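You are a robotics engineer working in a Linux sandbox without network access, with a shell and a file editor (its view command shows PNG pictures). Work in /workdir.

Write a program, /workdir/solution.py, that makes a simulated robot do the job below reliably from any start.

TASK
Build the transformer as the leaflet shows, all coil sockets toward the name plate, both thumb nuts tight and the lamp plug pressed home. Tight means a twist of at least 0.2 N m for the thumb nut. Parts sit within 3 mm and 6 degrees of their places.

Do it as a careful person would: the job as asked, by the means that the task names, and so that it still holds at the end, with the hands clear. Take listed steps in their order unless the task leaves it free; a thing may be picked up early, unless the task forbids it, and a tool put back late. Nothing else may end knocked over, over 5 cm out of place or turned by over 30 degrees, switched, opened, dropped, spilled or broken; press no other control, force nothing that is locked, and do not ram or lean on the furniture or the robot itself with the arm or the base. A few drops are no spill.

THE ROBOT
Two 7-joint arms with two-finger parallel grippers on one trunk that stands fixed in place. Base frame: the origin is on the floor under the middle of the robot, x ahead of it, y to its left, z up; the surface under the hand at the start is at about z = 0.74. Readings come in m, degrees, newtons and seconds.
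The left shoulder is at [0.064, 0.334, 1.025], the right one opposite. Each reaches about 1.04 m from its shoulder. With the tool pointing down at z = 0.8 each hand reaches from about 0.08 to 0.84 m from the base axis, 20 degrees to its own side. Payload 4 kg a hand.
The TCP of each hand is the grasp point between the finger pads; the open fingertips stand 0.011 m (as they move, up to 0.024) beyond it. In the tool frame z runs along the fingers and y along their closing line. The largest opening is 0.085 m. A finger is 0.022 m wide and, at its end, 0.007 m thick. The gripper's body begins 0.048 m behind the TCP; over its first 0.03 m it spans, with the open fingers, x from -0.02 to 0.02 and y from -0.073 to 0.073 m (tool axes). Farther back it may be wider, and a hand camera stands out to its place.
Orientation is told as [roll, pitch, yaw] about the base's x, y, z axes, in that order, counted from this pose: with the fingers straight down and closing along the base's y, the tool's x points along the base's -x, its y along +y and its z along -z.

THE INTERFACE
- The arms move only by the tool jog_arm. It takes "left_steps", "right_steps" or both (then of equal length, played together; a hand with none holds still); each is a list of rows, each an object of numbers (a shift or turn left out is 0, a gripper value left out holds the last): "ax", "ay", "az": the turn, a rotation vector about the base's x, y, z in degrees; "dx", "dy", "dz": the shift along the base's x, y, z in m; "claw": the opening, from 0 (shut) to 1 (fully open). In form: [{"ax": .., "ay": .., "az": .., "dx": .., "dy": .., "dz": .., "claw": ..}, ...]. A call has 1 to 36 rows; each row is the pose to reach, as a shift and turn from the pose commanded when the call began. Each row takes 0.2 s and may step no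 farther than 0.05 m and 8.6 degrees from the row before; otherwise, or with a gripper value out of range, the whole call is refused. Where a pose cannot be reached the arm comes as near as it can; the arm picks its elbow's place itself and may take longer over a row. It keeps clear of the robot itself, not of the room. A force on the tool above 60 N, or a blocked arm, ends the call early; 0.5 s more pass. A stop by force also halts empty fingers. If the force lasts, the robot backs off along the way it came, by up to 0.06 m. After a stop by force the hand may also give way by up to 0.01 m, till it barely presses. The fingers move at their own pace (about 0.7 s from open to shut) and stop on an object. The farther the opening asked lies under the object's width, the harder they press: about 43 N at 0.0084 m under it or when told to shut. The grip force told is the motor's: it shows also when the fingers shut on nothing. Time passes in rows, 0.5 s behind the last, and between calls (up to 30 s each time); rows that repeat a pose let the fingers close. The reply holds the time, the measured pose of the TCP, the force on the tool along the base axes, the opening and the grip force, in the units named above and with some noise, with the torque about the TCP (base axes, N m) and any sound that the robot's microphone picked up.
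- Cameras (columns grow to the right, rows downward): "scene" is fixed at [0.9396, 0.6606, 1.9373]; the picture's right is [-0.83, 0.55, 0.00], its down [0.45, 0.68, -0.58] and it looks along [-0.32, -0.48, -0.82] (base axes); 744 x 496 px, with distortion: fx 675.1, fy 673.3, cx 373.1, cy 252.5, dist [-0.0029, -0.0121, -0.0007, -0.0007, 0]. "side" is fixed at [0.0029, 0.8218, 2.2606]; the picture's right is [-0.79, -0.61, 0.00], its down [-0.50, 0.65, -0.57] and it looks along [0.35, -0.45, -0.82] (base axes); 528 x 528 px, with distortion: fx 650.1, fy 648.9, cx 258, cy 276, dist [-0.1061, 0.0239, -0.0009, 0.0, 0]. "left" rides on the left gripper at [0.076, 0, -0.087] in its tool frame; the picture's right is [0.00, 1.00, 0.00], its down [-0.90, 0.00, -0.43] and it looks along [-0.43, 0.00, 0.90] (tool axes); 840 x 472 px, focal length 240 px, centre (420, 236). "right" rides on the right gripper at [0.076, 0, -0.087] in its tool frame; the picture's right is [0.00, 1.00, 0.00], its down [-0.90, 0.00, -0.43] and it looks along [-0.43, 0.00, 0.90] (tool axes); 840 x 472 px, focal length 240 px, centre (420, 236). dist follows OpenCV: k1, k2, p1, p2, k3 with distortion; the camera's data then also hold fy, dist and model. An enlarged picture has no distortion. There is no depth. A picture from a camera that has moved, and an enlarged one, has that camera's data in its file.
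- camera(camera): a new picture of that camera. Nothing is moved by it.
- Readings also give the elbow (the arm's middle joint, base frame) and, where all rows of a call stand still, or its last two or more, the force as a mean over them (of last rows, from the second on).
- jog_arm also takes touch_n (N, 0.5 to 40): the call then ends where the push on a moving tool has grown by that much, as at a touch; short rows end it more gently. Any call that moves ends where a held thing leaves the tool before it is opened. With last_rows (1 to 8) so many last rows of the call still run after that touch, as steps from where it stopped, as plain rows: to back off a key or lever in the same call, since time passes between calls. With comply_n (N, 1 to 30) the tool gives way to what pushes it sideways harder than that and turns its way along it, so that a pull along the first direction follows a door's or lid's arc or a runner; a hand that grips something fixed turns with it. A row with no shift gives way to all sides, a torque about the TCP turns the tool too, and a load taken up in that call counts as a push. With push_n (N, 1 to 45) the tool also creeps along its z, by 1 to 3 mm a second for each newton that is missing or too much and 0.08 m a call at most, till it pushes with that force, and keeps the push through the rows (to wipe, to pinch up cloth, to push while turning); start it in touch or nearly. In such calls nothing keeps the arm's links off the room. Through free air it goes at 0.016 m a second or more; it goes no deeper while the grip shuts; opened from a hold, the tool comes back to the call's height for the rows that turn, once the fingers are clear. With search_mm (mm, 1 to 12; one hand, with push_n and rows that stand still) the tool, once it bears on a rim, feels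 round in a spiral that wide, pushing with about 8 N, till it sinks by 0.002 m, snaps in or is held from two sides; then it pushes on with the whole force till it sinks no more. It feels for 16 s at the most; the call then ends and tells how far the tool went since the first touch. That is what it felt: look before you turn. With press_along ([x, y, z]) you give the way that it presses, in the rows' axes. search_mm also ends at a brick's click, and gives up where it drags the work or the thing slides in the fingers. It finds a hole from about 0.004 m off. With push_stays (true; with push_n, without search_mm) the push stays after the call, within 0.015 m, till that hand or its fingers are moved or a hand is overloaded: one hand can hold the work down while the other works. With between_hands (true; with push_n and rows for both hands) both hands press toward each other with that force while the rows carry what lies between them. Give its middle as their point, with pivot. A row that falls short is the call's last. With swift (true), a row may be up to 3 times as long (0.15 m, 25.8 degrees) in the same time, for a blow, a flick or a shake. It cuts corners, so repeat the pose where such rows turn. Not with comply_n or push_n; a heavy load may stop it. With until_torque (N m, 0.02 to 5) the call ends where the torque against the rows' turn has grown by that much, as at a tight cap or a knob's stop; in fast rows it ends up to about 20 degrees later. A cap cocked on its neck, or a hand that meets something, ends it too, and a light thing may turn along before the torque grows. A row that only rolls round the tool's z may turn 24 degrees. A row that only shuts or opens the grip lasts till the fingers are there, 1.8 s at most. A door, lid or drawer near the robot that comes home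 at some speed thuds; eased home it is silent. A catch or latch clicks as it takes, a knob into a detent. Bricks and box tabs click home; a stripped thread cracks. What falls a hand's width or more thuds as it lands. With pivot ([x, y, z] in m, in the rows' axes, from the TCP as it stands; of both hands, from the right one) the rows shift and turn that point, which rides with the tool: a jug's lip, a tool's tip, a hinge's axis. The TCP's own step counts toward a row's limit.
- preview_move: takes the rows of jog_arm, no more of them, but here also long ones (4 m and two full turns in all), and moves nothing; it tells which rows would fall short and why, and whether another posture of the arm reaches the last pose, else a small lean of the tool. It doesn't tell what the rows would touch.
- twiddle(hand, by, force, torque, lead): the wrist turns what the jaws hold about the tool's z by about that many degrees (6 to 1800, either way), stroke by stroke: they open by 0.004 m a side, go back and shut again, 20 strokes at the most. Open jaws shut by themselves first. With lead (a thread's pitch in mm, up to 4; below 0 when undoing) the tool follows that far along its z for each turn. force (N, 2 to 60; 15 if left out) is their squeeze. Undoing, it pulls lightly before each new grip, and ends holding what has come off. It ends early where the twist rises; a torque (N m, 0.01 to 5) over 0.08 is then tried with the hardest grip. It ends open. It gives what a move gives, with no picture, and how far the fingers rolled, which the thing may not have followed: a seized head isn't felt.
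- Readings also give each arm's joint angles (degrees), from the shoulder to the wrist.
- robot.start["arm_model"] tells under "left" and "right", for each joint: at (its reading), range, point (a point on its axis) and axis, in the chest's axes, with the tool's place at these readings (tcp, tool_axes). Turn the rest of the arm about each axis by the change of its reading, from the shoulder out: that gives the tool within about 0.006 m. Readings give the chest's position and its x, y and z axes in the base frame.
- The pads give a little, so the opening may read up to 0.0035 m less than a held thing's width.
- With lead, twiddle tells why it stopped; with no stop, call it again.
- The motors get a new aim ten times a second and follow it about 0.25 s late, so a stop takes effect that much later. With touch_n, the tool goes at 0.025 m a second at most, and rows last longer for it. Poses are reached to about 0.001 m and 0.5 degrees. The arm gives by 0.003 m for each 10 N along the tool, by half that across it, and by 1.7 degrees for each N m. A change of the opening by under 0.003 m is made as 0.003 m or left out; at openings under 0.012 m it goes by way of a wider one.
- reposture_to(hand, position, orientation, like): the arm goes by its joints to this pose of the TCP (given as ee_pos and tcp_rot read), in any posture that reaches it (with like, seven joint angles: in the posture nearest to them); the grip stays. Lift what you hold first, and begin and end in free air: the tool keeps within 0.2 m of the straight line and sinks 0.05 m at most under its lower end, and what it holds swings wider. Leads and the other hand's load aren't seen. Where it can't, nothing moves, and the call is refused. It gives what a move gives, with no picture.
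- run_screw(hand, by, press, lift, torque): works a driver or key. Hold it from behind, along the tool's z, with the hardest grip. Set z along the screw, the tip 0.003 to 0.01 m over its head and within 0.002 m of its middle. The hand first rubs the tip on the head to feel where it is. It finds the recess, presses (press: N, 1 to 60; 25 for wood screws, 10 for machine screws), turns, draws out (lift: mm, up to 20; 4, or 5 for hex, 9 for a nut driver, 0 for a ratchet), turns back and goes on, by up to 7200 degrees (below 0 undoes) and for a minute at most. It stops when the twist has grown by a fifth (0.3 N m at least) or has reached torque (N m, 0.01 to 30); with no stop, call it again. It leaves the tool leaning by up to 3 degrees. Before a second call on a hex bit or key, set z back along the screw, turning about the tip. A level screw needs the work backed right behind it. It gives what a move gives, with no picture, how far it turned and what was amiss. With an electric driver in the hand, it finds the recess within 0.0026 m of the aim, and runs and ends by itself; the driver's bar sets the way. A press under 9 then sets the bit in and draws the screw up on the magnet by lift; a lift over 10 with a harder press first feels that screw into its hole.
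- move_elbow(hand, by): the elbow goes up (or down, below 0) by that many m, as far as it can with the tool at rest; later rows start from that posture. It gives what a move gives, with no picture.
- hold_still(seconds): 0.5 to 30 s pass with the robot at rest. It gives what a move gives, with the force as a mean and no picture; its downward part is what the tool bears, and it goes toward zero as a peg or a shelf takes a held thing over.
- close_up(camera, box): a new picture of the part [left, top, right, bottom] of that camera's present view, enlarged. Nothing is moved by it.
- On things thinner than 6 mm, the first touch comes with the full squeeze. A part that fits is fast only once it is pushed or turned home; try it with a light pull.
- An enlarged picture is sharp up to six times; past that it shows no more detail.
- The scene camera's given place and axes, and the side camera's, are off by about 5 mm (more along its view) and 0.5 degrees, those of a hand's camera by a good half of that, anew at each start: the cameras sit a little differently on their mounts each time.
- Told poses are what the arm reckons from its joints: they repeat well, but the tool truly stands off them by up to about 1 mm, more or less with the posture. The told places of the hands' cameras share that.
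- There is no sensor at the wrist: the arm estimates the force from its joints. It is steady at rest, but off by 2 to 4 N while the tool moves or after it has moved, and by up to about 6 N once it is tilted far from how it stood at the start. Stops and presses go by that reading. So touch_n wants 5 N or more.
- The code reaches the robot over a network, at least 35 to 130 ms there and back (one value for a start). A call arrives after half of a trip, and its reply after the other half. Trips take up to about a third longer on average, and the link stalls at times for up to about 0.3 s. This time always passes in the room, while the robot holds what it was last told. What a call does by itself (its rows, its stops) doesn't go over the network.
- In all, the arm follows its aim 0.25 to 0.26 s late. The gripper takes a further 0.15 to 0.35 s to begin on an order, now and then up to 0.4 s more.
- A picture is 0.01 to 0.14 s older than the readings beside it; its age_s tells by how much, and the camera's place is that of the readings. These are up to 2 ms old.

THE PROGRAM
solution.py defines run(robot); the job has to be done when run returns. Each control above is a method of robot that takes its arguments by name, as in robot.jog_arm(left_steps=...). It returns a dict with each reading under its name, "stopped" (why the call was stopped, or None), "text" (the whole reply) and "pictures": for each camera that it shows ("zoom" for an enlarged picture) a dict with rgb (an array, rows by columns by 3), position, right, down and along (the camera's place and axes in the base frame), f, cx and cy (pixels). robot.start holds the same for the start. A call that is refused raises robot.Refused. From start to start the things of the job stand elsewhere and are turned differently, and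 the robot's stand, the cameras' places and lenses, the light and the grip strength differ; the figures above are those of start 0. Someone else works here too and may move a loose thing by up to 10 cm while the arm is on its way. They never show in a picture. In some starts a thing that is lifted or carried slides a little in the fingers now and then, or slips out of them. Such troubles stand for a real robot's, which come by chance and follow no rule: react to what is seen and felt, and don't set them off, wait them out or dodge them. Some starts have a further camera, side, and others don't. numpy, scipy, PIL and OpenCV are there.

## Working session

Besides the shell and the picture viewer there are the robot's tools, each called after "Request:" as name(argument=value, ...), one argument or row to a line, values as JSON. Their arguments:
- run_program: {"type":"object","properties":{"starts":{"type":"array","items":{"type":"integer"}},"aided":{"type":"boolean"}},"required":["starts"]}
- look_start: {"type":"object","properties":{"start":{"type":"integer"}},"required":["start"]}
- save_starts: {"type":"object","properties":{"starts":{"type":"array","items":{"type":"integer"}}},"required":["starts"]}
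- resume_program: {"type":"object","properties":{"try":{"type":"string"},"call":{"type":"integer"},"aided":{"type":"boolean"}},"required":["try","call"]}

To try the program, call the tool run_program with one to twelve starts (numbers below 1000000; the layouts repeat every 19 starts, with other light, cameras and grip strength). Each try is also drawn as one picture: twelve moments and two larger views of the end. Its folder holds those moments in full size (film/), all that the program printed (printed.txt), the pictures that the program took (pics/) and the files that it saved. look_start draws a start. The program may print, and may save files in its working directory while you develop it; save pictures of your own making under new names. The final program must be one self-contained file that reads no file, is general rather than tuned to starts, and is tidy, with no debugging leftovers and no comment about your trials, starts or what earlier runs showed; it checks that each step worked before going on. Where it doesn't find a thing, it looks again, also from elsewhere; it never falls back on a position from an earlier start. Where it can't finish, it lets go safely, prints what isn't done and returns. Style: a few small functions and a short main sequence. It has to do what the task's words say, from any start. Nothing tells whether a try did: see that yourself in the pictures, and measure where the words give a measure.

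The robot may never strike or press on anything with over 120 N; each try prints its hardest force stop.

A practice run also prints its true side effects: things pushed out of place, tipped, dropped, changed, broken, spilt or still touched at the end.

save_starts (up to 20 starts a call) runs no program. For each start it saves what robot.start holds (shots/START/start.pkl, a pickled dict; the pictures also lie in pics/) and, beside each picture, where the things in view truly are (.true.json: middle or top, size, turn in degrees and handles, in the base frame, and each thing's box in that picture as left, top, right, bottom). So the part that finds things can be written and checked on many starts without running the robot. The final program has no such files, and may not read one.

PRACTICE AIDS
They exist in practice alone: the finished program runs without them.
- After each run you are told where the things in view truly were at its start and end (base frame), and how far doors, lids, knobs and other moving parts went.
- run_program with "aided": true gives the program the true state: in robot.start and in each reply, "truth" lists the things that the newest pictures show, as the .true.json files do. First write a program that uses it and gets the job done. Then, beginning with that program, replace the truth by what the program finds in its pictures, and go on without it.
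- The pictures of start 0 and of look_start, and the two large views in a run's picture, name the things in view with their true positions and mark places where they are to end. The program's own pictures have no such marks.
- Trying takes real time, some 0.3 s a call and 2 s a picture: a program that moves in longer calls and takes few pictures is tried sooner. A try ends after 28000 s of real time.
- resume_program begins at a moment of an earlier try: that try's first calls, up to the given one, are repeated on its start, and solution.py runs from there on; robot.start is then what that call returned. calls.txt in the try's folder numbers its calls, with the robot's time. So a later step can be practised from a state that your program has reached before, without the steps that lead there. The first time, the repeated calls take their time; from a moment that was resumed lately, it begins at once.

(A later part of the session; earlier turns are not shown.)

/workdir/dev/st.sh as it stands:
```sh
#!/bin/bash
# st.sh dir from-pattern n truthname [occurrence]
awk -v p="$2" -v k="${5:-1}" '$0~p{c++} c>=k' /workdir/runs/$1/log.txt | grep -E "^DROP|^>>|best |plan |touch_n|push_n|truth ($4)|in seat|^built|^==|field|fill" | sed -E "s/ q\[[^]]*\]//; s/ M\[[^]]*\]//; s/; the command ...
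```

View /tmp/m1.png

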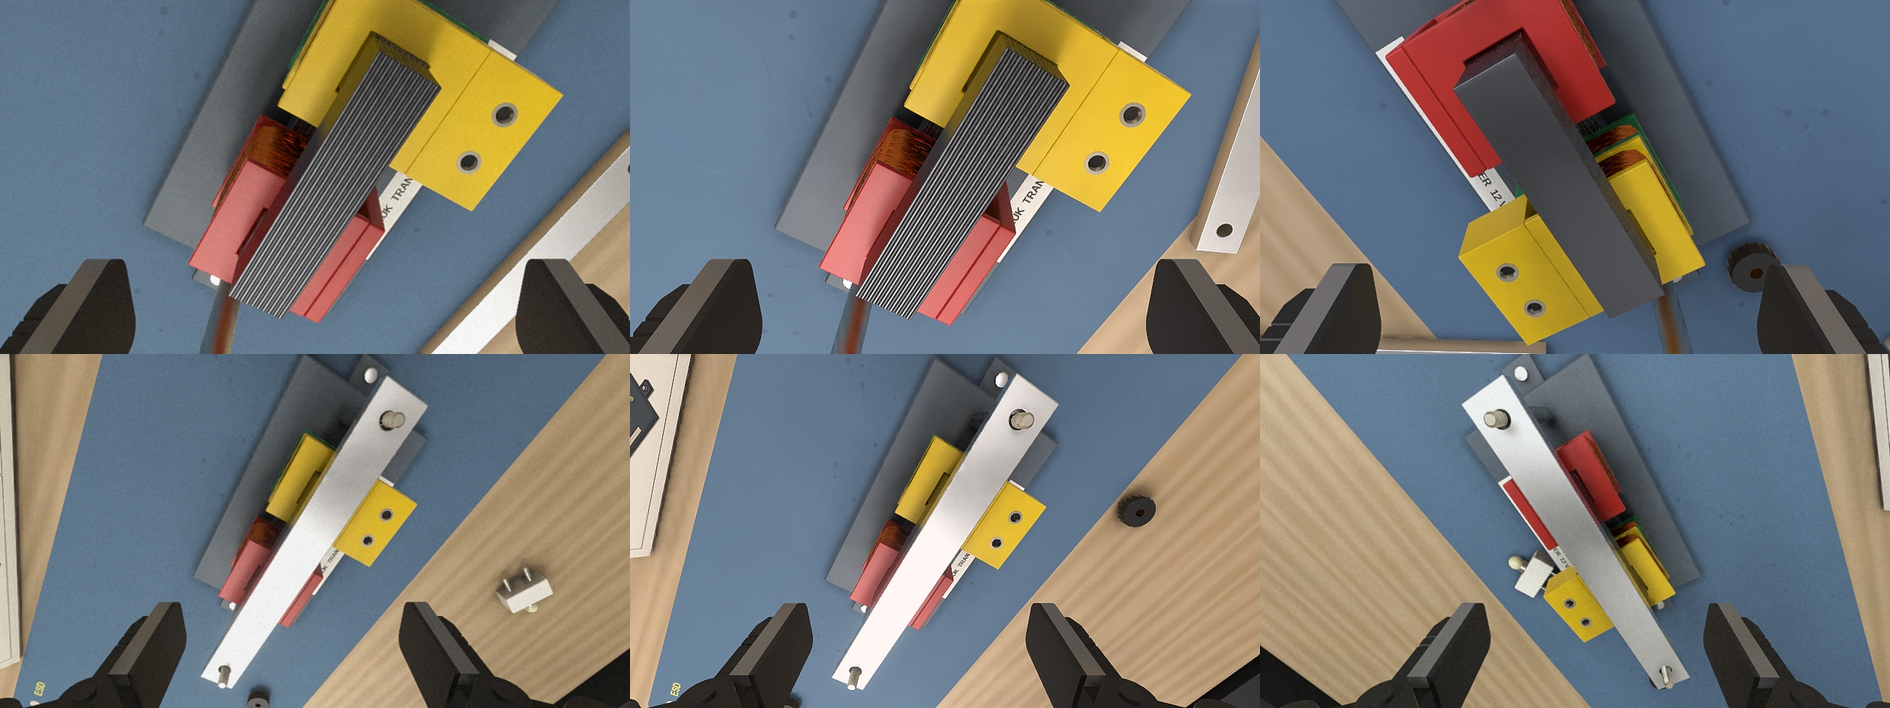

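```bash
cd /workdir && awk '/^DROP green/{c=1} c' runs/028_start80/log.txt | grep -E "^DROP|^>>|best |plan |touch_n|jog_4 .*g[0-9.]+/[1-9]|truth green|fill" | sed -E "s/ q\[[^]]*\]//; s/ M\[[^]]*\]//; s/; the commanded.*//; s/ +/ /g; s/\[ /[/g; s/ d=\[.*//; s/'foot_top_z': //; s/ stopped in.*/ STOP/; s/ L[-0-9.]+//" | cut -c1-140 | head -48; dev/st.sh 028_start82 "^DROP red" 24 "red coil"
```

```text
DROP green coil at [-72. 110. 135.]
 truth green coil (553, 153, 759) -85.0 (48, 55, 24) {'tilt': 15, [0.74, 0.778]}
>> green coil: dev drop
 fill GREEN n=19 [543.9 154.7 751.8] [0.22 -0.09 103.63] 1.2s
 best GREEN of 19 #5 q=0.76 e=534/514 [559.4 151.9 748.1] [-1.35 -15.25 5.18]
 plan green coil at [559.4 151.9 748.1] [-1.35 -15.25 5.18]: left w55 [552.7 153.7 770.7] [0. -10. -84.82] -> [634.1 5.8 795.2] [-15.52 -8.2
 best GREEN of 4 #0 q=0.82 e=126/28 [559.3 151.9 747.8] [-1.38 -15.24 5.32]
 plan green coil at [559.3 151.9 747.8] [-1.38 -15.24 5.32]: left w55 [552.6 153.6 770.4] [0. -10. -84.68] -> [634.1 5.8 795.2] [-15.5 -8.24
 #232 t575.7 l jog_14 {'touch_n': 10} -> [552.6 153.3 770.1] [0.2 -10. -84.9] F[1.8 0. 0.9] g73.2/0.1 
 #233 t577.7 l jog_4 -> [552.6 153.4 770.3] [-0.3 -10.1 -84.8] F[1.6 -0.3 1.1] g59.2/43.0 
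>> green coil: the green coil isn't in the fingers
 fill GREEN n=20 [554.7 150.7 751.7] [-179.98 0.19 6.41] 1.2s
 best GREEN of 20 #2 q=0.75 e=530/523 [559.6 152.1 748.1] [-1.4 -15.36 5.29]
 plan green coil at [559.6 152.1 748.1] [-1.4 -15.36 5.29]: left w55 [552.9 153.8 770.6] [0. 10. 95.29] -> [634.1 5.8 795.2] [15.62 8.21 92.
 best GREEN of 4 #0 q=0.75 e=134/38 [559.5 152.1 748.3] [-1.39 -15.34 5.24]
 plan green coil at [559.5 152.1 748.3] [-1.39 -15.34 5.24]: left w55 [552.8 153.9 770.9] [0. 10. 95.24] -> [634.1 5.8 795.2] [15.6 8.22 92.
 #280 t701.1 l jog_14 {'touch_n': 10} -> [552.6 154. 771.1] [-0.1 9.7 95.6] F[2.5 0.3 0.4] g73.2/0.0 
 #281 t703.1 l jog_4 -> [552.6 154.1 771.3] [-0.1 9.7 95.6] F[1.9 0.8 1.2] g59.2/42.9 
>> green coil: the green coil isn't in the fingers
 fill GREEN n=21 [544.5 149.1 764. ] [-89.02 0.27 160.06] 0.6s
 best GREEN of 21 #7 q=0.68 e=504/217 [553.3 152.2 771.4] [178.83 -15.49 5.31]
 plan green coil at [553.3 152.2 771.4] [178.83 -15.49 5.31]: left w55 [552.3 160.5 767.5] [0. -45. -84.69] -> [502.1 47.4 772. ] [0.45 46.1
 best GREEN of 4 #0 q=0.82 e=108/15 [553.1 151.5 771.1] [178.8 -15.49 5.26]
 plan green coil at [553.1 151.5 771.1] [178.8 -15.49 5.26]: left w55 [552.2 159.8 767.1] [-0. -45. -84.74] -> [502.1 47.4 772. ] [0.46 46.1
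 #327 t815.3 l jog_14 {'touch_n': 10} -> [552. 159.7 767. ] [0. -45.2 -84.5] F[3.1 0.3 -1. ] g73.2/0.2 
 #328 t817.3 l jog_4 -> [552. 159.8 767.2] [0. -45.1 -84.5] F[3. 0.7 -0.3] g59.2/42.2 
>> green coil: the green coil isn't in the fingers
 fill GREEN n=19 [547.8 153.5 763.9] [-89.98 0.47 66.45] 0.7s
 best GREEN of 19 #6 q=0.77 e=523/514 [559.7 152.2 748.3] [-1.51 -15.42 5.36]
 plan green coil at [559.7 152.2 748.3] [-1.51 -15.42 5.36]: right w55 [553.3 149.8 770.9] [0. -10. 95.36] -> [635. 2.1 794.6] [15.77 -11.18
 best GREEN of 4 #0 q=0.67 e=120/42 [560.4 153.2 747.7] [-1.5 -15.4 5.13]
 plan green coil at [560.4 153.2 747.7] [-1.5 -15.4 5.13]: right w55 [554.1 150.8 770.3] [0. -10. 95.13] -> [635. 2.1 794.6] [15.75 -11.17 8
 #380 t948.5 r jog_14 {'touch_n': 10} -> [554.2 150.2 770. ] [0.1 -10.2 95.1] F[1. -1.7 0.9] g63.1/0.0 
 #381 t950.5 r jog_4 -> [554.1 150.2 770.4] [0.1 -10.2 95.1] F[0.3 -1.4 2.1] g59.2/42.3 
>> green coil: the green coil isn't in the fingers
 fill GREEN n=21 [545.4 153. 764.1] [-88.88 0.61 69.42] 0.8s
 best GREEN of 21 #12 q=0.74 e=513/506 [559.5 152.4 748.4] [-1.14 -15.5 5.24]
 plan green coil at [559.5 152.4 748.4] [-1.14 -15.5 5.24]: left w55 [552.8 154.1 770.9] [-0. -10. -84.76] -> [634.1 5.8 795.2] [-15.78 -8.4
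 best GREEN of 4 #0 q=0.81 e=125/36 [559.2 151.9 748. ] [-1.18 -15.48 5.41]
 plan green coil at [559.2 151.9 748. ] [-1.18 -15.48 5.41]: left w55 [552.4 153.6 770.5] [0. -10. -84.59] -> [634.1 5.8 795.2] [-15.75 -8.4
 #426 t1062.5 l jog_14 {'touch_n': 10} -> [552.6 153.1 770.2] [-0.3 -10.2 -84.6] F[1.1 -0.3 0.4] g73.2/0.0 
 #427 t1064.4 l jog_4 -> [552.7 153.1 770.6] [-0.3 -10.2 -84.6] F[2. -0.3 0.8] g59.2/42.6 
>> green coil: the green coil isn't in the fingers
 fill GREEN n=20 [544.4 151.7 765.3] [-83.91 1.22 75.45] 1.2s
 best GREEN of 20 #6 q=0.75 e=518/509 [559.7 152.3 748.2] [-1.6 -15.25 5.52]
 plan green coil at [559.7 152.3 748.2] [-1.6 -15.25 5.52]: left w55 [552.7 156.2 770.3] [0. 20. 95.52] -> [633.9 7.8 794.7] [16.13 17.64 95
 best GREEN of 4 #0 q=0.83 e=133/48 [559.4 152.3 748.2] [-1.58 -15.23 5.42]
 plan green coil at [559.4 152.3 748.2] [-1.58 -15.23 5.42]: left w55 [552.5 156.1 770.3] [0. 20. 95.42] -> [633.9 7.8 794.7] [16.11 17.66 9
DROP red coil at [-4. 34. 172.]
 truth red coil (631, -61, 832) -90.0 (48, 55, 48) {'tilt': 42, [0.798, 0.866]}
>> red coil: dev drop
== red coil
 best RED of 11 #10 q=0.26 e=-16/-25 [634.3 -22.8 825.5] [1.88 0.81 0.01]
 best RED of 11 #9 q=0.39 e=41/23 [632.7 -16.5 816. ] [18.99 5.17 1.66]
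 in seat None
 field96 red views 4 max 1.00 12.9s
 fill RED n=18 [625.2 -69.8 826.5] [89.23 -4.35 -84.07] 1.4s
 best RED of 18 #12 q=0.31 e=55/2 [632.9 -63.8 805.9] [18.64 1.53 -1.63]
 fill RED n=20 [627. -53.5 840.3] [2.52 -3.27 69.42] 1.2s
 best RED of 20 #19 q=0.30 e=-9/-43 [624.4 -36.9 831.9] [-79.84 85.16 -172.56]
 fill RED n=17 [634. -59.4 793.3] [-0.17 -0.12 -23.48] 0.5s
 best RED of 17 #12 q=0.23 e=-56/-56 [613.9 -80.6 804.4] [-96.55 -88.19 -8.6 ]
>> red coil: the red coil isn't seen
== red coil
 best RED of 11 #10 q=0.26 e=-0/-13 [634.1 -23.8 820.4] [-1.32 -0.04 -0.18]
 best RED of 11 #9 q=0.43 e=56/42 [633.5 -19.9 818.5] [16.75 5.88 1.55]
 in seat None
 field159 red views 4 max 1.00 15.8s
 fill RED n=18 [624. -67.7 827.5] [89.65 1.32 -53.84] 0.7s
 best RED of 18 #5 q=0.21 e=-94/-113 [625. -46.3 840.8] [-102.1 5.26 -166.13]
 fill RED n=22 [626.5 -54.1 835.2] [90.24 -0.53 169.3 ] 0.6s
 best RED of 22 #15 q=0.32 e=13/-13 [634.6 -59.3 856.4] [178.73 -4.11 -91.36]
```

```bash
cd /workdir; ls; wc -l src/*; cat src/1_geometry.py src/2_kit.py
```

```text
backup
dev
pics
runs
shots
solution.py
src
start0
  171 src/1_geometry.py
  116 src/2_kit.py
  293 src/3_vision.py
  151 src/4_arm.py
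  204 src/5_bench.py
  112 src/6_plan.py
  365 src/7_work.py
 1412 total
"""Builds the demountable transformer: core, three coils, yoke, clamp bar, two thumb nuts, lamp plug.

Things are found by colour in wide pictures of the hand cameras and measured by fitting their edges in
enlarged ones. Poses are 4x4 matrices in m, angles are in degrees, shapes are given in mm.
"""
from collections import namedtuple
from contextlib import suppress
from functools import lru_cache
from itertools import product

import cv2
import numpy as np
from scipy.ndimage import map_coordinates, maximum_filter1d, uniform_filter1d
from scipy.spatial.transform import Rotation

MM = 0.001
X, Y, Z = np.eye(3)


class Setback(Exception):
    """A step did not work out; it may be tried again."""


# ---------------------------------------------------------------- geometry

def frame(at=(0, 0, 0), turn=(0, 0, 0)):
    """A pose from a place and a rotation vector."""
    pose = np.eye(4)
    pose[:3, :3] = cv2.Rodrigues(np.radians(np.asarray(turn, float)))[0]
    pose[:3, 3] = at
    return pose


def inv(pose):
    return np.linalg.inv(pose)


def carry(pose, points):
    return np.asarray(points) @ pose[:3, :3].T + pose[:3, 3]


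def raised(pose, by):
    return frame(by * Z) @ pose


def nudged(pose, by):
    """The pose shifted (mm) and turned about its own origin, both along the outer axes."""
    return frame(pose[:3, 3] + by[:3] * MM, by[3:6]) @ frame(-pose[:3, 3]) @ pose


def turn_of(pose):
    return Rotation.from_matrix(pose[:3, :3]).as_rotvec(degrees=True)


def apart(a, b):
    """Distance and angle between two poses."""
    return np.linalg.norm(a[:3, 3] - b[:3, 3]), np.linalg.norm(turn_of(inv(a) @ b))


def unit(v):
    return v / np.maximum(np.linalg.norm(v, axis=-1, keepdims=True), 1e-12)


def wrap(angle):
    return (angle + 180) % 360 - 180


def heading(v):
    return np.degrees(np.arctan2(v[1], v[0]))


def box(x0, x1, y0, y1, z0, z1):
    """An upright prism: its outline counter-clockwise, its foot and its top."""
    (x0, x1), (y0, y1) = sorted((x0, x1)), sorted((y0, y1))
    return np.array([(x0, y0), (x1, y0), (x1, y1), (x0, y1)]) * MM, z0 * MM, z1 * MM


def rod(x, y, radius, z0, z1):
    angles = np.linspace(0, 2 * np.pi, 20 if radius > 2 else 10, endpoint=False)
    return np.c_[x + radius * np.cos(angles), y + radius * np.sin(angles)] * MM, z0 * MM, z1 * MM


def prism_planes(outline, z0, z1):
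    out = unit(np.roll(outline, -1, 0) - outline) @ [[0, -1], [1, 0]]
    return np.vstack([np.c_[out, np.zeros(len(out)), -(out * outline).sum(1)], [0, 0, -1, z0], [0, 0, 1, -z1]])


def prism_edges(outline, z0, z1, pitch, most):
    """Points along the edges of a prism, their directions, and the normals of their two faces."""
    normals, rows = prism_planes(outline, z0, z1)[:-2, :3], []
    for i, (corner, after) in enumerate(zip(outline, np.roll(outline, -1, 0))):
        lines = [((*corner, z1), (*after, z1), Z)]
        if z1 > z0:
            lines += [((*corner, z0), (*after, z0), -Z), ((*corner, z0), (*corner, z1), normals[i - 1])]
        for a, b, other in lines:
            way = np.subtract(b, a)
            count = np.clip(round(np.linalg.norm(way) / pitch), 1, most)
            rows += [(a + way * (k + 0.5) / count, unit(way), normals[i], other) for k in range(count)]
    return np.array(rows).transpose(1, 0, 2)


def egg_edges(z, radius, half_height):
    """The same for a fine mesh on an upright egg."""
    radii, rows = np.array([radius, radius, half_height]), []
    for up, about in product(range(-30, 80, 15), range(0, 360, 15)):
        out, east, north = (frame(turn=about * Z) @ frame(turn=-up * Y))[:3, :3].T
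        rows += [((z * Z + out * radii) * MM, *unit(np.array([along * radii, (out + aside) / radii, (out - aside) / radii])))
                 for along, aside in ((east, 0.13 * north), (north, 0.13 * east * np.cos(np.radians(up))))]
    return np.array(rows).transpose(1, 0, 2)


class Shape:
    """Upright prisms: solids with crisp edges, flat marks on them, and bulk whose edges are too vague to fit.

    eggs are round bodies, fitted by their outline. grain is the width (mm) of a pattern on the faces that must not
    be taken for edges, and most is how many points an edge may have, so that long edges don't outvote short ones.
    """

    def __init__(self, solids, marks=(), bulk=(), eggs=(), grain=0.4, most=16):
        prisms, self.grain = [*solids, *bulk], grain
        planes = [prism_planes(*prism) for prism in prisms]
        self.planes, self.firsts = np.vstack(planes), np.cumsum([0] + [len(p) for p in planes[:-1]])
        self.hulls = [np.array([(*c, z) for c in outline for z in (z0, z1)]) for outline, z0, z1 in prisms]
        self.skin = np.vstack(self.hulls + [prism_edges(*prism, 5 * MM, 99)[0] for prism in prisms if len(prism[0]) < 9]
                              + [np.linspace(h[0::2].mean(0), h[1::2].mean(0), 20) for h in self.hulls])
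        self.low, self.high = self.skin.min(0), self.skin.max(0)
        self.middle, self.radius = (self.low + self.high) / 2, np.linalg.norm(self.high - self.low) / 2
        edges = [self.exposed(prism_edges(*prism, 1.5 * MM, most)) for prism in solids]
        edges += [prism_edges(*mark, 1.5 * MM, most) for mark in marks] + [egg_edges(*egg) for egg in eggs]
        self.points, self.tangents, self.side_a, self.side_b = np.hstack([np.zeros((4, 0, 3))] + edges)

    def exposed(self, edges):
        """Drops the edge points that lie flush with another prism or inside it."""
        points, _, a, b = edges
        filled = sum(self.distance(points + 0.2 * MM * side) < 0 for side in (a - b, b - a, a + b))
        return edges[:, (filled % 2 == 0) | ((a * b).sum(1) > 0.5) & (filled < 3)]

    def distance(self, points):
        heights = points @ self.planes[:, :3].T + self.planes[:, 3]
        return np.maximum.reduceat(heights, self.firsts, axis=1).min(1)

    def hides(self, points, eye):
        """Which points have this shape between them and the eye."""
        heights = points @ self.planes[:, :3].T + self.planes[:, 3] + 0.05 * MM
        slopes = (eye - points) @ self.planes[:, :3].T + 1e-12
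        enter = np.maximum.reduceat(np.where(slopes < 0, -heights / slopes, 0), self.firsts, axis=1)
        leave = np.minimum.reduceat(np.where(slopes > 0, -heights / slopes, 1), self.firsts, axis=1)
        return ((np.maximum(enter, 0) < leave) & (leave < 1)).any(1)

    def seen_from(self, eye):
        """The edge points in view; of a round wall only its outline counts."""
        rays = eye - self.points
        round_wall = (self.side_a * self.side_b).sum(1) > 0.5
        seen = ~round_wall | ((rays * self.side_a).sum(1) * (rays * self.side_b).sum(1) < 0)
        seen[seen] = ~self.hides(self.points[seen], eye)
        return seen


def clearance(shape, pose, things, table=0.0):
    """How near a shape comes to the table or any of the things (shape, pose), counted up to 0.04 m."""
    least = min(0.04, (shape.skin @ pose[2, :3]).min() + pose[2, 3] - table)
    for other, place in things:
        for a, b, between in ((shape, other, inv(place) @ pose), (other, shape, inv(pose) @ place)):
            middle = carry(between, a.middle)
            if np.linalg.norm(middle - np.clip(middle, b.low, b.high)) > a.radius + max(least, 0):
                break
            points = carry(between, a.skin)
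            points = points[((points > b.low - least) & (points < b.high + least)).all(1)]
            if len(points):
                least = min(least, b.distance(points).min())
    return least


# ---------------------------------------------------------------- the kit
# The base's origin is on the table between its studs, with the name plate toward -x. A part's axes
# are the base's when it is built in. Its rests are the ways in which it can lie, the usual one first;
# its twins are the turns that leave it looking the same.

Kind = namedtuple("Kind", "shape colour rests twins pinches", defaults=((), ()))
Step = namedtuple("Step", "kind seat slide proud", defaults=(0,))
BOTH = (-1, 1)
LEVEL, HALF_TURN = frame(), frame(turn=180 * Z)
ON_SIDE, ON_BACK, UPSIDE_DOWN = frame(turn=90 * X), frame(turn=90 * Y), frame(turn=180 * X)


def pinch(x, y, z, axis, width):
    """Where the jaws can take a part: the middle between them, their closing line and their opening."""
    return np.array([x, y, z]) * MM, axis, width * MM


def coil(colour, height, front, label, sockets=()):
    marks = [box(-10.75, 10.75, -10.75, 10.75, z, z) for z in (0, height)]
    marks += [(np.array([(-front, -20.2), (-front, 20.2)]) * MM, *np.array(label) * MM), *sockets]
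    shape = Shape([box(-24, 24, -24, 24, z, z + 2.3) for z in (0, height - 2.3)] + [box(-front, -24, -24, 24, 0, height)],
                  marks, [box(-24, 21, -21, 21, 2.3, height - 2.3)])
    pinches = [pinch(12 - front / 2, 0, height / 2, X, 24 + front), pinch(-38 if sockets else 0, 0, height / 2, Y, 48)]
    return Kind(shape, colour, [LEVEL, ON_SIDE, inv(ON_SIDE), ON_BACK, inv(ON_BACK), UPSIDE_DOWN], [LEVEL], pinches)


def base_shape():
    solids, marks = [box(-61, 47, -99, 99, 0, 12)], [box(-60, -45.7, -60, 60, 12.2, 12.2)]
    for s in BOTH:
        solids += [box(t * 12.2, t * 22.8, s * 20.1, s * 55.7, 12, 32) for t in BOTH]
        solids += [box(-10.4, 10.4, s * 45.4, s * 55.7, 12, 32), rod(0, s * 82, 5.4, 12, 104), rod(0, s * 82, 2.85, 104, 125)]
        marks += [rod(0, s * 112, 4.5, 7.7, 7.7)]
    return Shape(solids, marks, [box(-12, 12, -123, 123, 0, 4)], most=50)


BASE = Kind(base_shape(), "grey", [LEVEL], [LEVEL])
HOLDER = Kind(Shape([box(-20, 20, -30, 30, 0, 20)]), "tan", [LEVEL], [LEVEL, HALF_TURN])
LEAFLET = Shape([], bulk=[(np.array([(-0.005, 0), (0.19, 0), (0.125, 0.275)]), -0.22, 0.22)])  # its z lies level
CORE = Kind(Shape([box(-10, 10, -45, 45, 0, 20)] + [box(-10, 10, s * 25, s * 45, 20, 71) for s in BOTH],
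                  [box(-9.7, 9.7, s * 26.2, s * 43.8, 72, 72) for s in BOTH], grain=1.3),
            "dark", [LEVEL, ON_BACK, ON_SIDE, UPSIDE_DOWN], [LEVEL, HALF_TURN],
            [pinch(0, 0, 16, X, 20)] + [pinch(0, s * 35, 40, Y, 20) for s in BOTH])
RED, GREEN = coil("red", 48, 31, (14.2, 21.5)), coil("green", 24, 31, (14.2, 21.5))
YELLOW = coil("yellow", 24, 52, (7.3, 16.7), [rod(-40, s * 9.5, 4.3, 24.3, 24.3) for s in BOTH])
YOKE = Kind(Shape([box(-10, 10, -45, 45, 0, 20)], grain=1.3), "dark", [LEVEL], [LEVEL, HALF_TURN], [pinch(0, 0, 12, X, 20)])
BAR = Kind(Shape([box(-11, 11, -95, 95, 0, 10)], [rod(0, s * 82, 3.85, 10, 10) for s in BOTH]),
           "light", [LEVEL, ON_BACK], [LEVEL, HALF_TURN], [pinch(0, y, 5, X, 22) for y in (0, 25, -25, 55, -55)])
NUT = Kind(Shape([rod(0, 0, 12.4, 4.2, 14), rod(0, 0, 7.5, 0, 4.2)], [rod(0, 0, 3.4, z, z) for z in (0, 14)]), "dark",
           [LEVEL, ON_BACK, UPSIDE_DOWN], [frame(turn=angle * Z) for angle in range(0, 360, 30)],
           [pinch(0, 0, 11, frame(turn=angle * Z)[:3, 0], 26) for angle in range(0, 180, 30)])
PLUG = Kind(Shape([box(-8.7, 8.7, -18.8, 18.8, 0, 19.8), rod(0, 0, 5.5, 19.8, 25)] + [rod(0, s * 9.5, 2, -14.5, 0) for s in BOTH],
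                  bulk=[rod(0, 0, 4.1, 25, 35)], eggs=[(30.2, 5.9, 7.4)], most=26),
            "light", [inv(ON_BACK), ON_SIDE], [LEVEL, HALF_TURN], [pinch(0, 0, 14, Y, 38)])

# In the leaflet's order: each part's seat (mm from the base's origin), how far it slides to get there,
# and how much of that is left to screwing or pressing.
STEPS = {
    "core": Step(CORE, (0, 0, 12), 20),
    "red coil": Step(RED, (0, 35, 32), 52),
    "green coil": Step(GREEN, (0, -35, 32), 52),
    "yellow coil": Step(YELLOW, (0, -35, 56), 28),
    "yoke": Step(YOKE, (0, 0, 84), 0),
    "clamp bar": Step(BAR, (0, 0, 104), 22),
    "left nut": Step(NUT, (0, 82, 114), 12, 6),
    "right nut": Step(NUT, (0, -82, 114), 12, 6),
    "lamp plug": Step(PLUG, (-40, -35, 80), 15, 9),
}


def seat_of(name):
    return frame(np.array(STEPS[name].seat) * MM)


def lying(shape, rest, at, yaw):
    """The pose of a shape that rests on the table with its middle over a point of it."""
    centred = frame(turn=yaw * Z) @ rest @ frame(-shape.middle)
    return frame(at - carry(centred, shape.skin)[:, 2].min() * Z) @ centred


# ---------------------------------------------------------------- the hand, in its tool frame

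OPEN = 0.085
DOWN = frame(turn=180 * Y)
CAMERA = frame((0.07635, 0, -0.08675), -25.55 * Y) @ frame(turn=90 * Z)
PAD_AXES = frame(turn=90 * X)
PAD_OUTLINE = np.array([(-11, -26.3), (11, -26.3), (11, 7), (9.8, 9.8), (7, 11), (-7, 11), (-9.8, 9.8), (-11, 7)]) * MM
PADS = Shape([(PAD_OUTLINE, 42.65 * MM, 49.25 * MM), (PAD_OUTLINE, -49.25 * MM, -42.65 * MM)], most=30)


def tool(at, yaw=0.0, pitch=0.0):
    """A pose of the hand: fingers down, pitched about their closing line, then turned about the upright."""
    return frame(at, yaw * Z) @ frame(turn=pitch * Y) @ DOWN


def fingertip(gap):
    """How far the fingertips stand beyond the TCP; they swing forward as they close."""
    return np.sqrt(0.0575**2 - (gap / 2 - 0.0055)**2) - 0.033


@lru_cache(None)
def hand_shape(gap_mm):
    tip, half = fingertip(gap_mm * MM) / MM, gap_mm / 2
    bulk = [box(-20, 20, -73, 73, -100, -48), box(-41, 41, -41, 41, -300, -100), box(-61, -30, -18, 18, -136, -88),
            box(40, 108, -16, 16, -135, -88), box(40, 92, -46, 46, -190, -140)]
    for s in BOTH:
        bulk += [box(-7, 7, s * half, s * (half + 7), tip - 4, tip), box(-11, 11, s * half, s * (half + 7), tip - 40, tip - 3),
                 box(-8, 8, s * (half + 6), s * (half + 15), tip - 42, tip - 6),
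                 box(-17, 17, s * half, s * (half + 32), tip - 55, tip - 38),
                 box(-20, 20, s * min(half, 12), s * max(half + 32, 56), -50, tip - 53)]
    return Shape([], bulk=bulk)


def hand(gap):
    return hand_shape(round(min(gap, OPEN) / MM))
```

```bash
cd /workdir; cat src/3_vision.py
```

```text
# ---------------------------------------------------------------- measuring by edges

Sight = namedtuple("Sight", "view shape place covers")
Fit = namedtuple("Fit", "pose quality evidence")
TICK = 0.1


def camera_pose(picture):
    pose = frame(picture["position"])
    pose[:3, :3] = Rotation.from_matrix(np.c_[picture["right"], picture["down"], picture["along"]]).as_matrix()
    return pose


class View:
    """A picture of a hand's camera, with the true pose of that camera and of the hand."""

    def __init__(self, picture, mount, gap):
        self.rgb, self.f = np.asarray(picture["rgb"], np.float32), picture["f"]
        self.centre = np.array([picture["cx"], picture["cy"]]) - 0.5
        self.hand = camera_pose(picture) @ inv(CAMERA)
        self.pose = self.hand @ mount
        self.fingers = (hand(gap), self.hand)
        shade = cv2.GaussianBlur(np.log(self.rgb + 25), (0, 0), 0.8)
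        self.tone = 2 * shade - shade.mean(2, keepdims=True)

    def pixels(self, points):
        local = carry(inv(self.pose), points)
        return self.f * local[..., :2] / np.maximum(local[..., 2:], 0.01) + self.centre

    def on_level(self, pixels, z):
        """Where the rays through these pixels meet a level plane."""
        rays = np.concatenate([(pixels - self.centre) / self.f, np.ones_like(pixels[..., :1])], -1) @ self.pose[:3, :3].T
        return self.pose[:3, 3] + rays * (z - self.pose[2, 3]) / np.minimum(rays[..., 2:], -1e-3)


def trace(sight, x, reach):
    """For each edge point in view: how it moves across its edge with x (mm), and the picture's edges around it."""
    view, shape, place, covers = sight
    pose, eye = place(x), view.pose[:3, 3]
    seen = np.flatnonzero(shape.seen_from(carry(inv(pose), eye)))
    for cover, at in covers:
        seen = seen[~cover.hides(carry(inv(at) @ pose, shape.points[seen]), carry(inv(at), eye))]
    spots = view.pixels(carry(pose, shape.points[seen]))
    inside = ((spots > 4) & (spots < np.array(view.rgb.shape[1::-1]) - 5)).all(1)
    points, tangents, spots = shape.points[seen[inside]], shape.tangents[seen[inside]], spots[inside]
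    ticks = np.arange(-reach, reach + TICK / 2, TICK)
    if not len(points):
        return np.zeros((0, len(x))), np.zeros((0, len(ticks)))
    along = unit(view.pixels(carry(pose, points + 0.1 * MM * tangents)) - spots)
    across, scale = along @ [[0, -1], [1, 0]], view.f * MM / carry(inv(view.pose) @ pose, points)[:, 2:]
    slopes = np.array([((view.pixels(carry(place(x + 0.01 * e), points)) - spots) * across / scale).sum(1) / 0.01
                       for e in np.eye(len(x))]).T
    width = round(max(shape.grain, 1.5 / np.median(scale)) / TICK)
    offsets = (np.arange(len(ticks) + 2 * width - 1) - width + 0.5) * TICK - reach
    lines = spots[:, None] + (across * scale)[:, None] * offsets[:, None]
    profiles = sum(cv2.remap(view.tone, (lines + aside * (along * scale)[:, None]).astype(np.float32), None,
                             cv2.INTER_LINEAR, borderMode=cv2.BORDER_REPLICATE) for aside in (-0.5, 0, 0.5)) / 3
    sums = np.pad(np.cumsum(profiles, 1), ((0, 0), (1, 0), (0, 0)))
    steps = np.linalg.norm(sums[:, 2 * width:] - 2 * sums[:, width:-width] + sums[:, :-2 * width], axis=2) / width
    peaks = steps == maximum_filter1d(steps, 2 * (width // 2) + 1, axis=1)
    peaks[:, [0, -1]] = False
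    return slopes, peaks * steps**2 / (steps**2 + 0.15**2)


def gather(sights, x, reach):
    slopes, ridges = zip(*(trace(sight, x, reach) for sight in sights))
    return np.vstack(slopes), np.vstack(ridges)


def search(sights, x, spread):
    """The x near the given one that puts most edge points on edges of the pictures."""
    reach = 12
    slopes, ridges = gather(sights, x, reach)
    if len(slopes) < 20:
        return x
    keep = slice(None, None, 1 + len(slopes) // 350)
    slopes, ridges, random = slopes[keep], ridges[keep], np.random.default_rng(0)
    blur = int(np.clip(np.median(np.linalg.norm(slopes * spread, axis=1)) / 8, 0.2, 0.6) / TICK) * 2 + 1
    ridges = np.pad(uniform_filter1d(maximum_filter1d(ridges, blur, axis=1), blur, axis=1), ((0, 0), (1, 1)))
    tries = random.normal(size=(4000, len(x))) * spread
    for scatter in (0.25, 0.1, 0.04, 0):
        ticks = np.clip(np.rint((tries @ slopes.T + reach) / TICK).astype(int) + 1, 0, ridges.shape[1] - 1)
        scores = ridges[np.arange(len(slopes)), ticks].mean(1) - 0.003 * ((tries / spread)**2).sum(1)
        best = tries[np.argsort(-scores)[:40]]
        tries = np.vstack([best, np.repeat(best, 25, 0) + random.normal(size=(1000, len(x))) * spread * scatter])
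    return x + best[0]


def settle(sights, x, spread, slacks=(0.6, 0.4, 0.25, 0.2)):
    """Pulls the edge points onto the nearest edges; gives x and the share of the points that lie on one."""
    for slack in slacks:
        reach = round(3 * slack, 1)
        slopes, ridges = gather(sights, x, reach)
        if len(slopes) < 20:
            return x, 0.0
        ticks = np.arange(ridges.shape[1]) * TICK - reach
        pulls = ridges * np.exp(-0.5 * (ticks / slack)**2)
        weights = pulls.max(1) * 8 * len(sights) / len(slopes) / 0.1**2
        x = x + np.linalg.solve(slopes.T * weights @ slopes + np.diag(1 / spread**2),
                                slopes.T @ (weights * ticks[pulls.argmax(1)]) - x / spread**2)
    return x, ridges[:, abs(ticks) < 0.35].max(1).mean()


def fit(sights, spread):
    """Finds the x that lays the shapes' edges on the pictures', starting from 0 with this spread."""
    spread = np.asarray(spread, float)
    found = search(sights, search(sights, 0 * spread, spread), np.minimum(spread, spread / 4 + 0.2))
    return max((settle(sights, x, spread) for x in (found, 0 * spread)), key=lambda result: result[1])


def fit_pose(views, shape, pose, spread, covers=(), axes=LEVEL):
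    """Fits a shape whose pose is given in these axes, free to shift (mm) along and turn about them by the spread.

    Each edge point that lies near an edge of a picture adds to the evidence, and each other one takes from it.
    """
    def moved(x):
        return nudged(pose @ frame(shape.middle), x) @ frame(-shape.middle)

    sights = [Sight(view, shape, lambda x: axes @ moved(x), [view.fingers, *covers]) for view in views]
    x, quality = fit(sights, spread)
    return Fit(moved(x), quality, (gather(sights, x, 0.9)[1].max(1) - 0.4).sum())


def best_fit(views, shape, guesses, spread, covers=(), axes=LEVEL):
    return max((fit_pose(views, shape, guess, spread, covers, axes) for guess in guesses), key=lambda found: found.evidence)


# ---------------------------------------------------------------- finding by colour

REGION = np.array([(0.03, 0, 0), (0.37, 0.53, 0)])  # middle and half size of the work area, from the base


def silhouette(view, things, corner=(0, 0), size=None):
    mask = np.zeros(view.rgb.shape[:2] if size is None else size, np.uint8)
    for shape, pose in things:
        for hull in shape.hulls:
            points = carry(pose, hull)
            if carry(inv(view.pose), points)[:, 2].min() > 0.01:
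                outline = cv2.convexHull(np.rint((view.pixels(points) - corner) * 16).astype(np.int32))
                cv2.fillConvexPoly(mask, outline, 1, shift=4)
    return mask


def grown(mask, pixels):
    return cv2.dilate(mask.astype(np.uint8), np.ones((2 * pixels + 1,) * 2, np.uint8)) > 0


def open_table(view, base, things):
    """The pixels that show the table round the base, with neither the fingers nor these things before it."""
    rows, columns = view.rgb.shape[:2]
    points = view.on_level(np.dstack(np.mgrid[1.5:rows:4, 1.5:columns:4][::-1]), base[2, 3])
    shut = (abs(points - base[:3, 3] - REGION[0]) > REGION[1])[..., :2].any(2)
    for shape, pose in [view.fingers, *things]:
        shut |= shape.hides(carry(inv(pose), points.reshape(-1, 3)), carry(inv(pose), view.pose[:3, 3])).reshape(shut.shape)
    return ~grown(cv2.resize(shut.astype(np.uint8), (columns, rows), interpolation=cv2.INTER_NEAREST), 3)


def colour_masks(view, area):
    """Sorts the pixels by colour; midway between the blue mat and the wood of this area counts as neutral."""
    shade = np.log(cv2.GaussianBlur(view.rgb, (0, 0), 0.7) + 3)
    table = shade[area & (abs(shade @ [-0.5, 1, -0.5]) < 0.15)]
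    warmth = table @ [1, 0, -1]
    cold, warm = np.percentile(warmth, [5, 85])
    shade -= (np.median(table[warmth < cold + 0.15], 0) + np.median(table[abs(warmth - warm) < 0.15], 0)) / 2
    warmth, green, light = shade @ [1, 0, -1], shade @ [-0.5, 1, -0.5], shade.mean(2)
    neutral, copper = (warmth > -0.25) & (warmth < 0.22) & (abs(green) < 0.15), (warmth > 0.95) & (green < 0.15)
    masks = {"red": (warmth > 0.4) & (green < -0.2), "green": (warmth < 0.3) & (green > 0.2),
             "yellow": (warmth > 0.6) & (green > 0.2), "light": neutral & (light > 0.12),
             "tan": (warmth > 0.58) & (warmth < 1.1) & (abs(green - 0.06) < 0.1) & (light > -0.6),
             "grey": (warmth > -0.3) & (warmth < 0.22) & (abs(green) < 0.15),
             "dark": neutral & (light < 0.05) | (light < -0.55) & (abs(warmth - 0.25) < 0.5) & (abs(green) < 0.15)}
    for colour in ("red", "green", "yellow"):
        masks[colour] |= copper & grown(masks[colour], 12)
    masks["dark"] &= area | (warmth > -0.08) | (light < -0.75)  # the base's plate is bluer than their tops, lighter than their sides
    return {colour: cv2.morphologyEx(mask.astype(np.uint8), cv2.MORPH_OPEN, np.ones((3, 3))) for colour, mask in masks.items()}


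def match_outline(view, mask, blob, shape, pose):
    """Slides a shape's silhouette over a blob; gives how well it is filled and ringed by other colours, and where."""
    middle = carry(pose, shape.middle)
    spots = view.pixels(carry(pose, np.vstack(shape.hulls)))
    corner = np.floor(spots.min(0)) - 5
    size = (np.ceil(spots.max(0)) + 6 - corner).astype(int)
    inner = silhouette(view, [(shape, pose)], corner, size[::-1]) > 0
    inner &= ~grown(~inner, 1) | (np.indices(inner.shape).sum(0) % 2 == 0)
    ring = grown(inner, 4) & ~grown(inner, 1)
    low = blob[:2] - size // 2
    window = cv2.getRectSubPix(mask, tuple((blob[2:4] + size).tolist()), tuple((low + (blob[2:4] + size - 1) / 2).tolist()))
    _, score, _, best = cv2.minMaxLoc(cv2.matchTemplate(window, np.float32(inner / inner.sum() - ring / ring.sum()), cv2.TM_CCORR))
    return score, frame(view.on_level(view.pixels(middle) + low + best - corner, middle[2]) - middle) @ pose


def spot(view, mask, kind, rest, table):
    """The poses (score, pose) at which a thing of this kind would explain a blob of its colour."""
    shape, found = kind.shape, []
    _, _, blobs, centres = cv2.connectedComponentsWithStats(mask)
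    mask = np.pad(mask[1:-1, 1:-1], 1).astype(np.float32)
    yaws = np.arange(0, 360 / len(kind.twins) if abs(rest[2, 2]) > 0.5 else 360, 7.5)
    for blob, centre in zip(blobs[1:], centres[1:]):
        at = view.on_level(centre, lying(shape, rest, table * Z, 0)[2] @ [*shape.middle, 1]) * [1, 1, 0] + table * Z
        if 0.3 < blob[4] / max(1, silhouette(view, [(shape, lying(shape, rest, at, 0))]).sum()) < 8:
            found.append(max((match_outline(view, mask, blob, shape, lying(shape, rest, at, yaw)) for yaw in yaws),
                             key=lambda match: match[0]))
    return found


def agreement(looks, kind, pose):
    """How well a thing at this pose is filled by its colour and ringed by others, in all these pictures."""
    counts = np.zeros(4)
    for view, area, masks in looks:
        inner = silhouette(view, [(kind.shape, pose)]) > 0
        parts = inner & area, grown(inner, 4) & ~grown(inner, 1) & area
        counts += [masks[kind.colour][part].sum() for part in parts] + [part.sum() for part in parts]
    return counts[0] / (counts[2] + 30) - counts[1] / (counts[3] + 30)


def sheet_foot(view, mask, table):
    """The length and the pose of the edge that a large light sheet turns to the robot."""
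    outlines = cv2.findContours(mask, cv2.RETR_EXTERNAL, cv2.CHAIN_APPROX_SIMPLE)[0]
    sheets = cv2.drawContours(np.zeros_like(mask), outlines, -1, 1, cv2.FILLED)
    sheets = cv2.findNonZero(cv2.morphologyEx(sheets, cv2.MORPH_OPEN, np.ones((25, 25))))
    if sheets is None:
        return 0, None
    corners = view.on_level(cv2.convexHull(sheets)[:, 0].astype(float), table)
    lines = [frame(a, (heading(b - a) - 90) * Z) for a, b in zip(corners, np.roll(corners, -1, 0))]
    line = max(lines, key=lambda line: line[0, 0] > 0.9 and np.ptp(along_foot(line, corners)))
    ends = along_foot(line, corners)
    return np.ptp(ends) * (line[0, 0] > 0.9), line @ frame((ends.min() + ends.max()) / 2 * Y, 90 * X)


def along_foot(line, corners):
    local = carry(inv(line), corners)
    return local[local[:, 0] < 0.012, 1]


# ---------------------------------------------------------------- finding what has fallen

CELL, BLOCK = 0.004, np.array([70, 70, 42])


def block_cells(corner):
    return corner + CELL * np.indices(BLOCK).transpose(1, 2, 3, 0)


def colour_field(looks, colour, things, corner):
    """How far the pictures agree (-1 to 1), in each cell of a block, that something new of this colour is there."""
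    cells = block_cells(corner).reshape(BLOCK[0], -1, 3)
    colours = {LEAFLET: "light"} | {step.kind.shape: step.kind.colour for step in STEPS.values()}
    alike = [(shape, pose) for shape, pose in things if colours.get(shape) == colour]
    field = np.zeros(cells.shape[:2])
    for view, _, masks in looks:
        votes = np.where(masks[colour], 1.0 - silhouette(view, alike), -1) / len(looks)
        for layer, points in zip(field, cells):
            hidden = np.any([shape.hides(carry(inv(pose), points), carry(inv(pose), view.pose[:3, 3]))
                             for shape, pose in [view.fingers, *things]], 0)
            layer += ~hidden * map_coordinates(votes, view.pixels(points).T[::-1], order=0)
    for (layer, points), (shape, pose) in product(zip(field, cells), things):
        layer[shape.distance(carry(inv(pose), points)) < 0] = -1
    return np.where(np.arange(BLOCK[2]) > 0, field.reshape(BLOCK), -1)


def fill(kind, field, corner):
    """The poses in which a part fills the high cells of a field and is ringed by low ones, the best first.

    They are put a little lower than that, since colours show best on top.
    """
    shape, random = kind.shape, np.random.default_rng(0)
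    ups = np.array([(rest @ twin)[2] for rest in [LEVEL, *kind.rests] for twin in kind.twins])
    points = random.uniform(shape.low - 2 * CELL, shape.high + 2 * CELL, (3000, 3))
    depths = shape.distance(points)
    points = np.array([points[depths < 0][:100], points[abs(depths - 1.5 * CELL) < CELL / 2][:100]]) - shape.middle
    cube = [frame(turn=turn) for turn in Rotation.create_group("O").as_rotvec(degrees=True)]

    def score(poses):
        cells = np.array([carry(pose, points) - corner for pose in poses]) / CELL
        inside, outside = map_coordinates(field, cells.T, order=1, mode="nearest").mean(0)
        return inside - outside / 2 - 0.3 * np.arccos(np.minimum((poses[:, 2] @ ups.T).max(1), 1))

    def climb(poses):
        scores = score(poses)
        for scatter in np.geomspace(CELL, CELL / 8, 200):
            moves = random.normal(size=(len(poses), 2, 3)) * [[scatter], [np.degrees(scatter / shape.radius)]]
            others = poses @ np.array([frame(*move) for move in moves])
            gains = np.maximum(score(others) - scores, 0)
            poses, scores = np.where(gains[:, None, None] > 0, others, poses), scores + gains
        return poses[np.argsort(-scores)][-np.sort(-scores) >= scores.max() - 0.12]

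    high = corner + CELL * np.argwhere(field >= np.sort(field, None)[-int(40 + np.prod(shape.high - shape.low) / CELL**3)])
    seeds = np.array([frame(at, random.uniform(0, 360) * Z) @ cube[random.integers(24)] for at in random.choice(high, 4000)])
    poses = climb(climb(seeds[np.argsort(-score(seeds))[:40]])[0] @ np.array(cube)) @ frame(-shape.middle)
    return [raised(pose, -min(0.005, clearance(shape, pose, [], corner[2] + CELL / 2))) for pose in poses]
```

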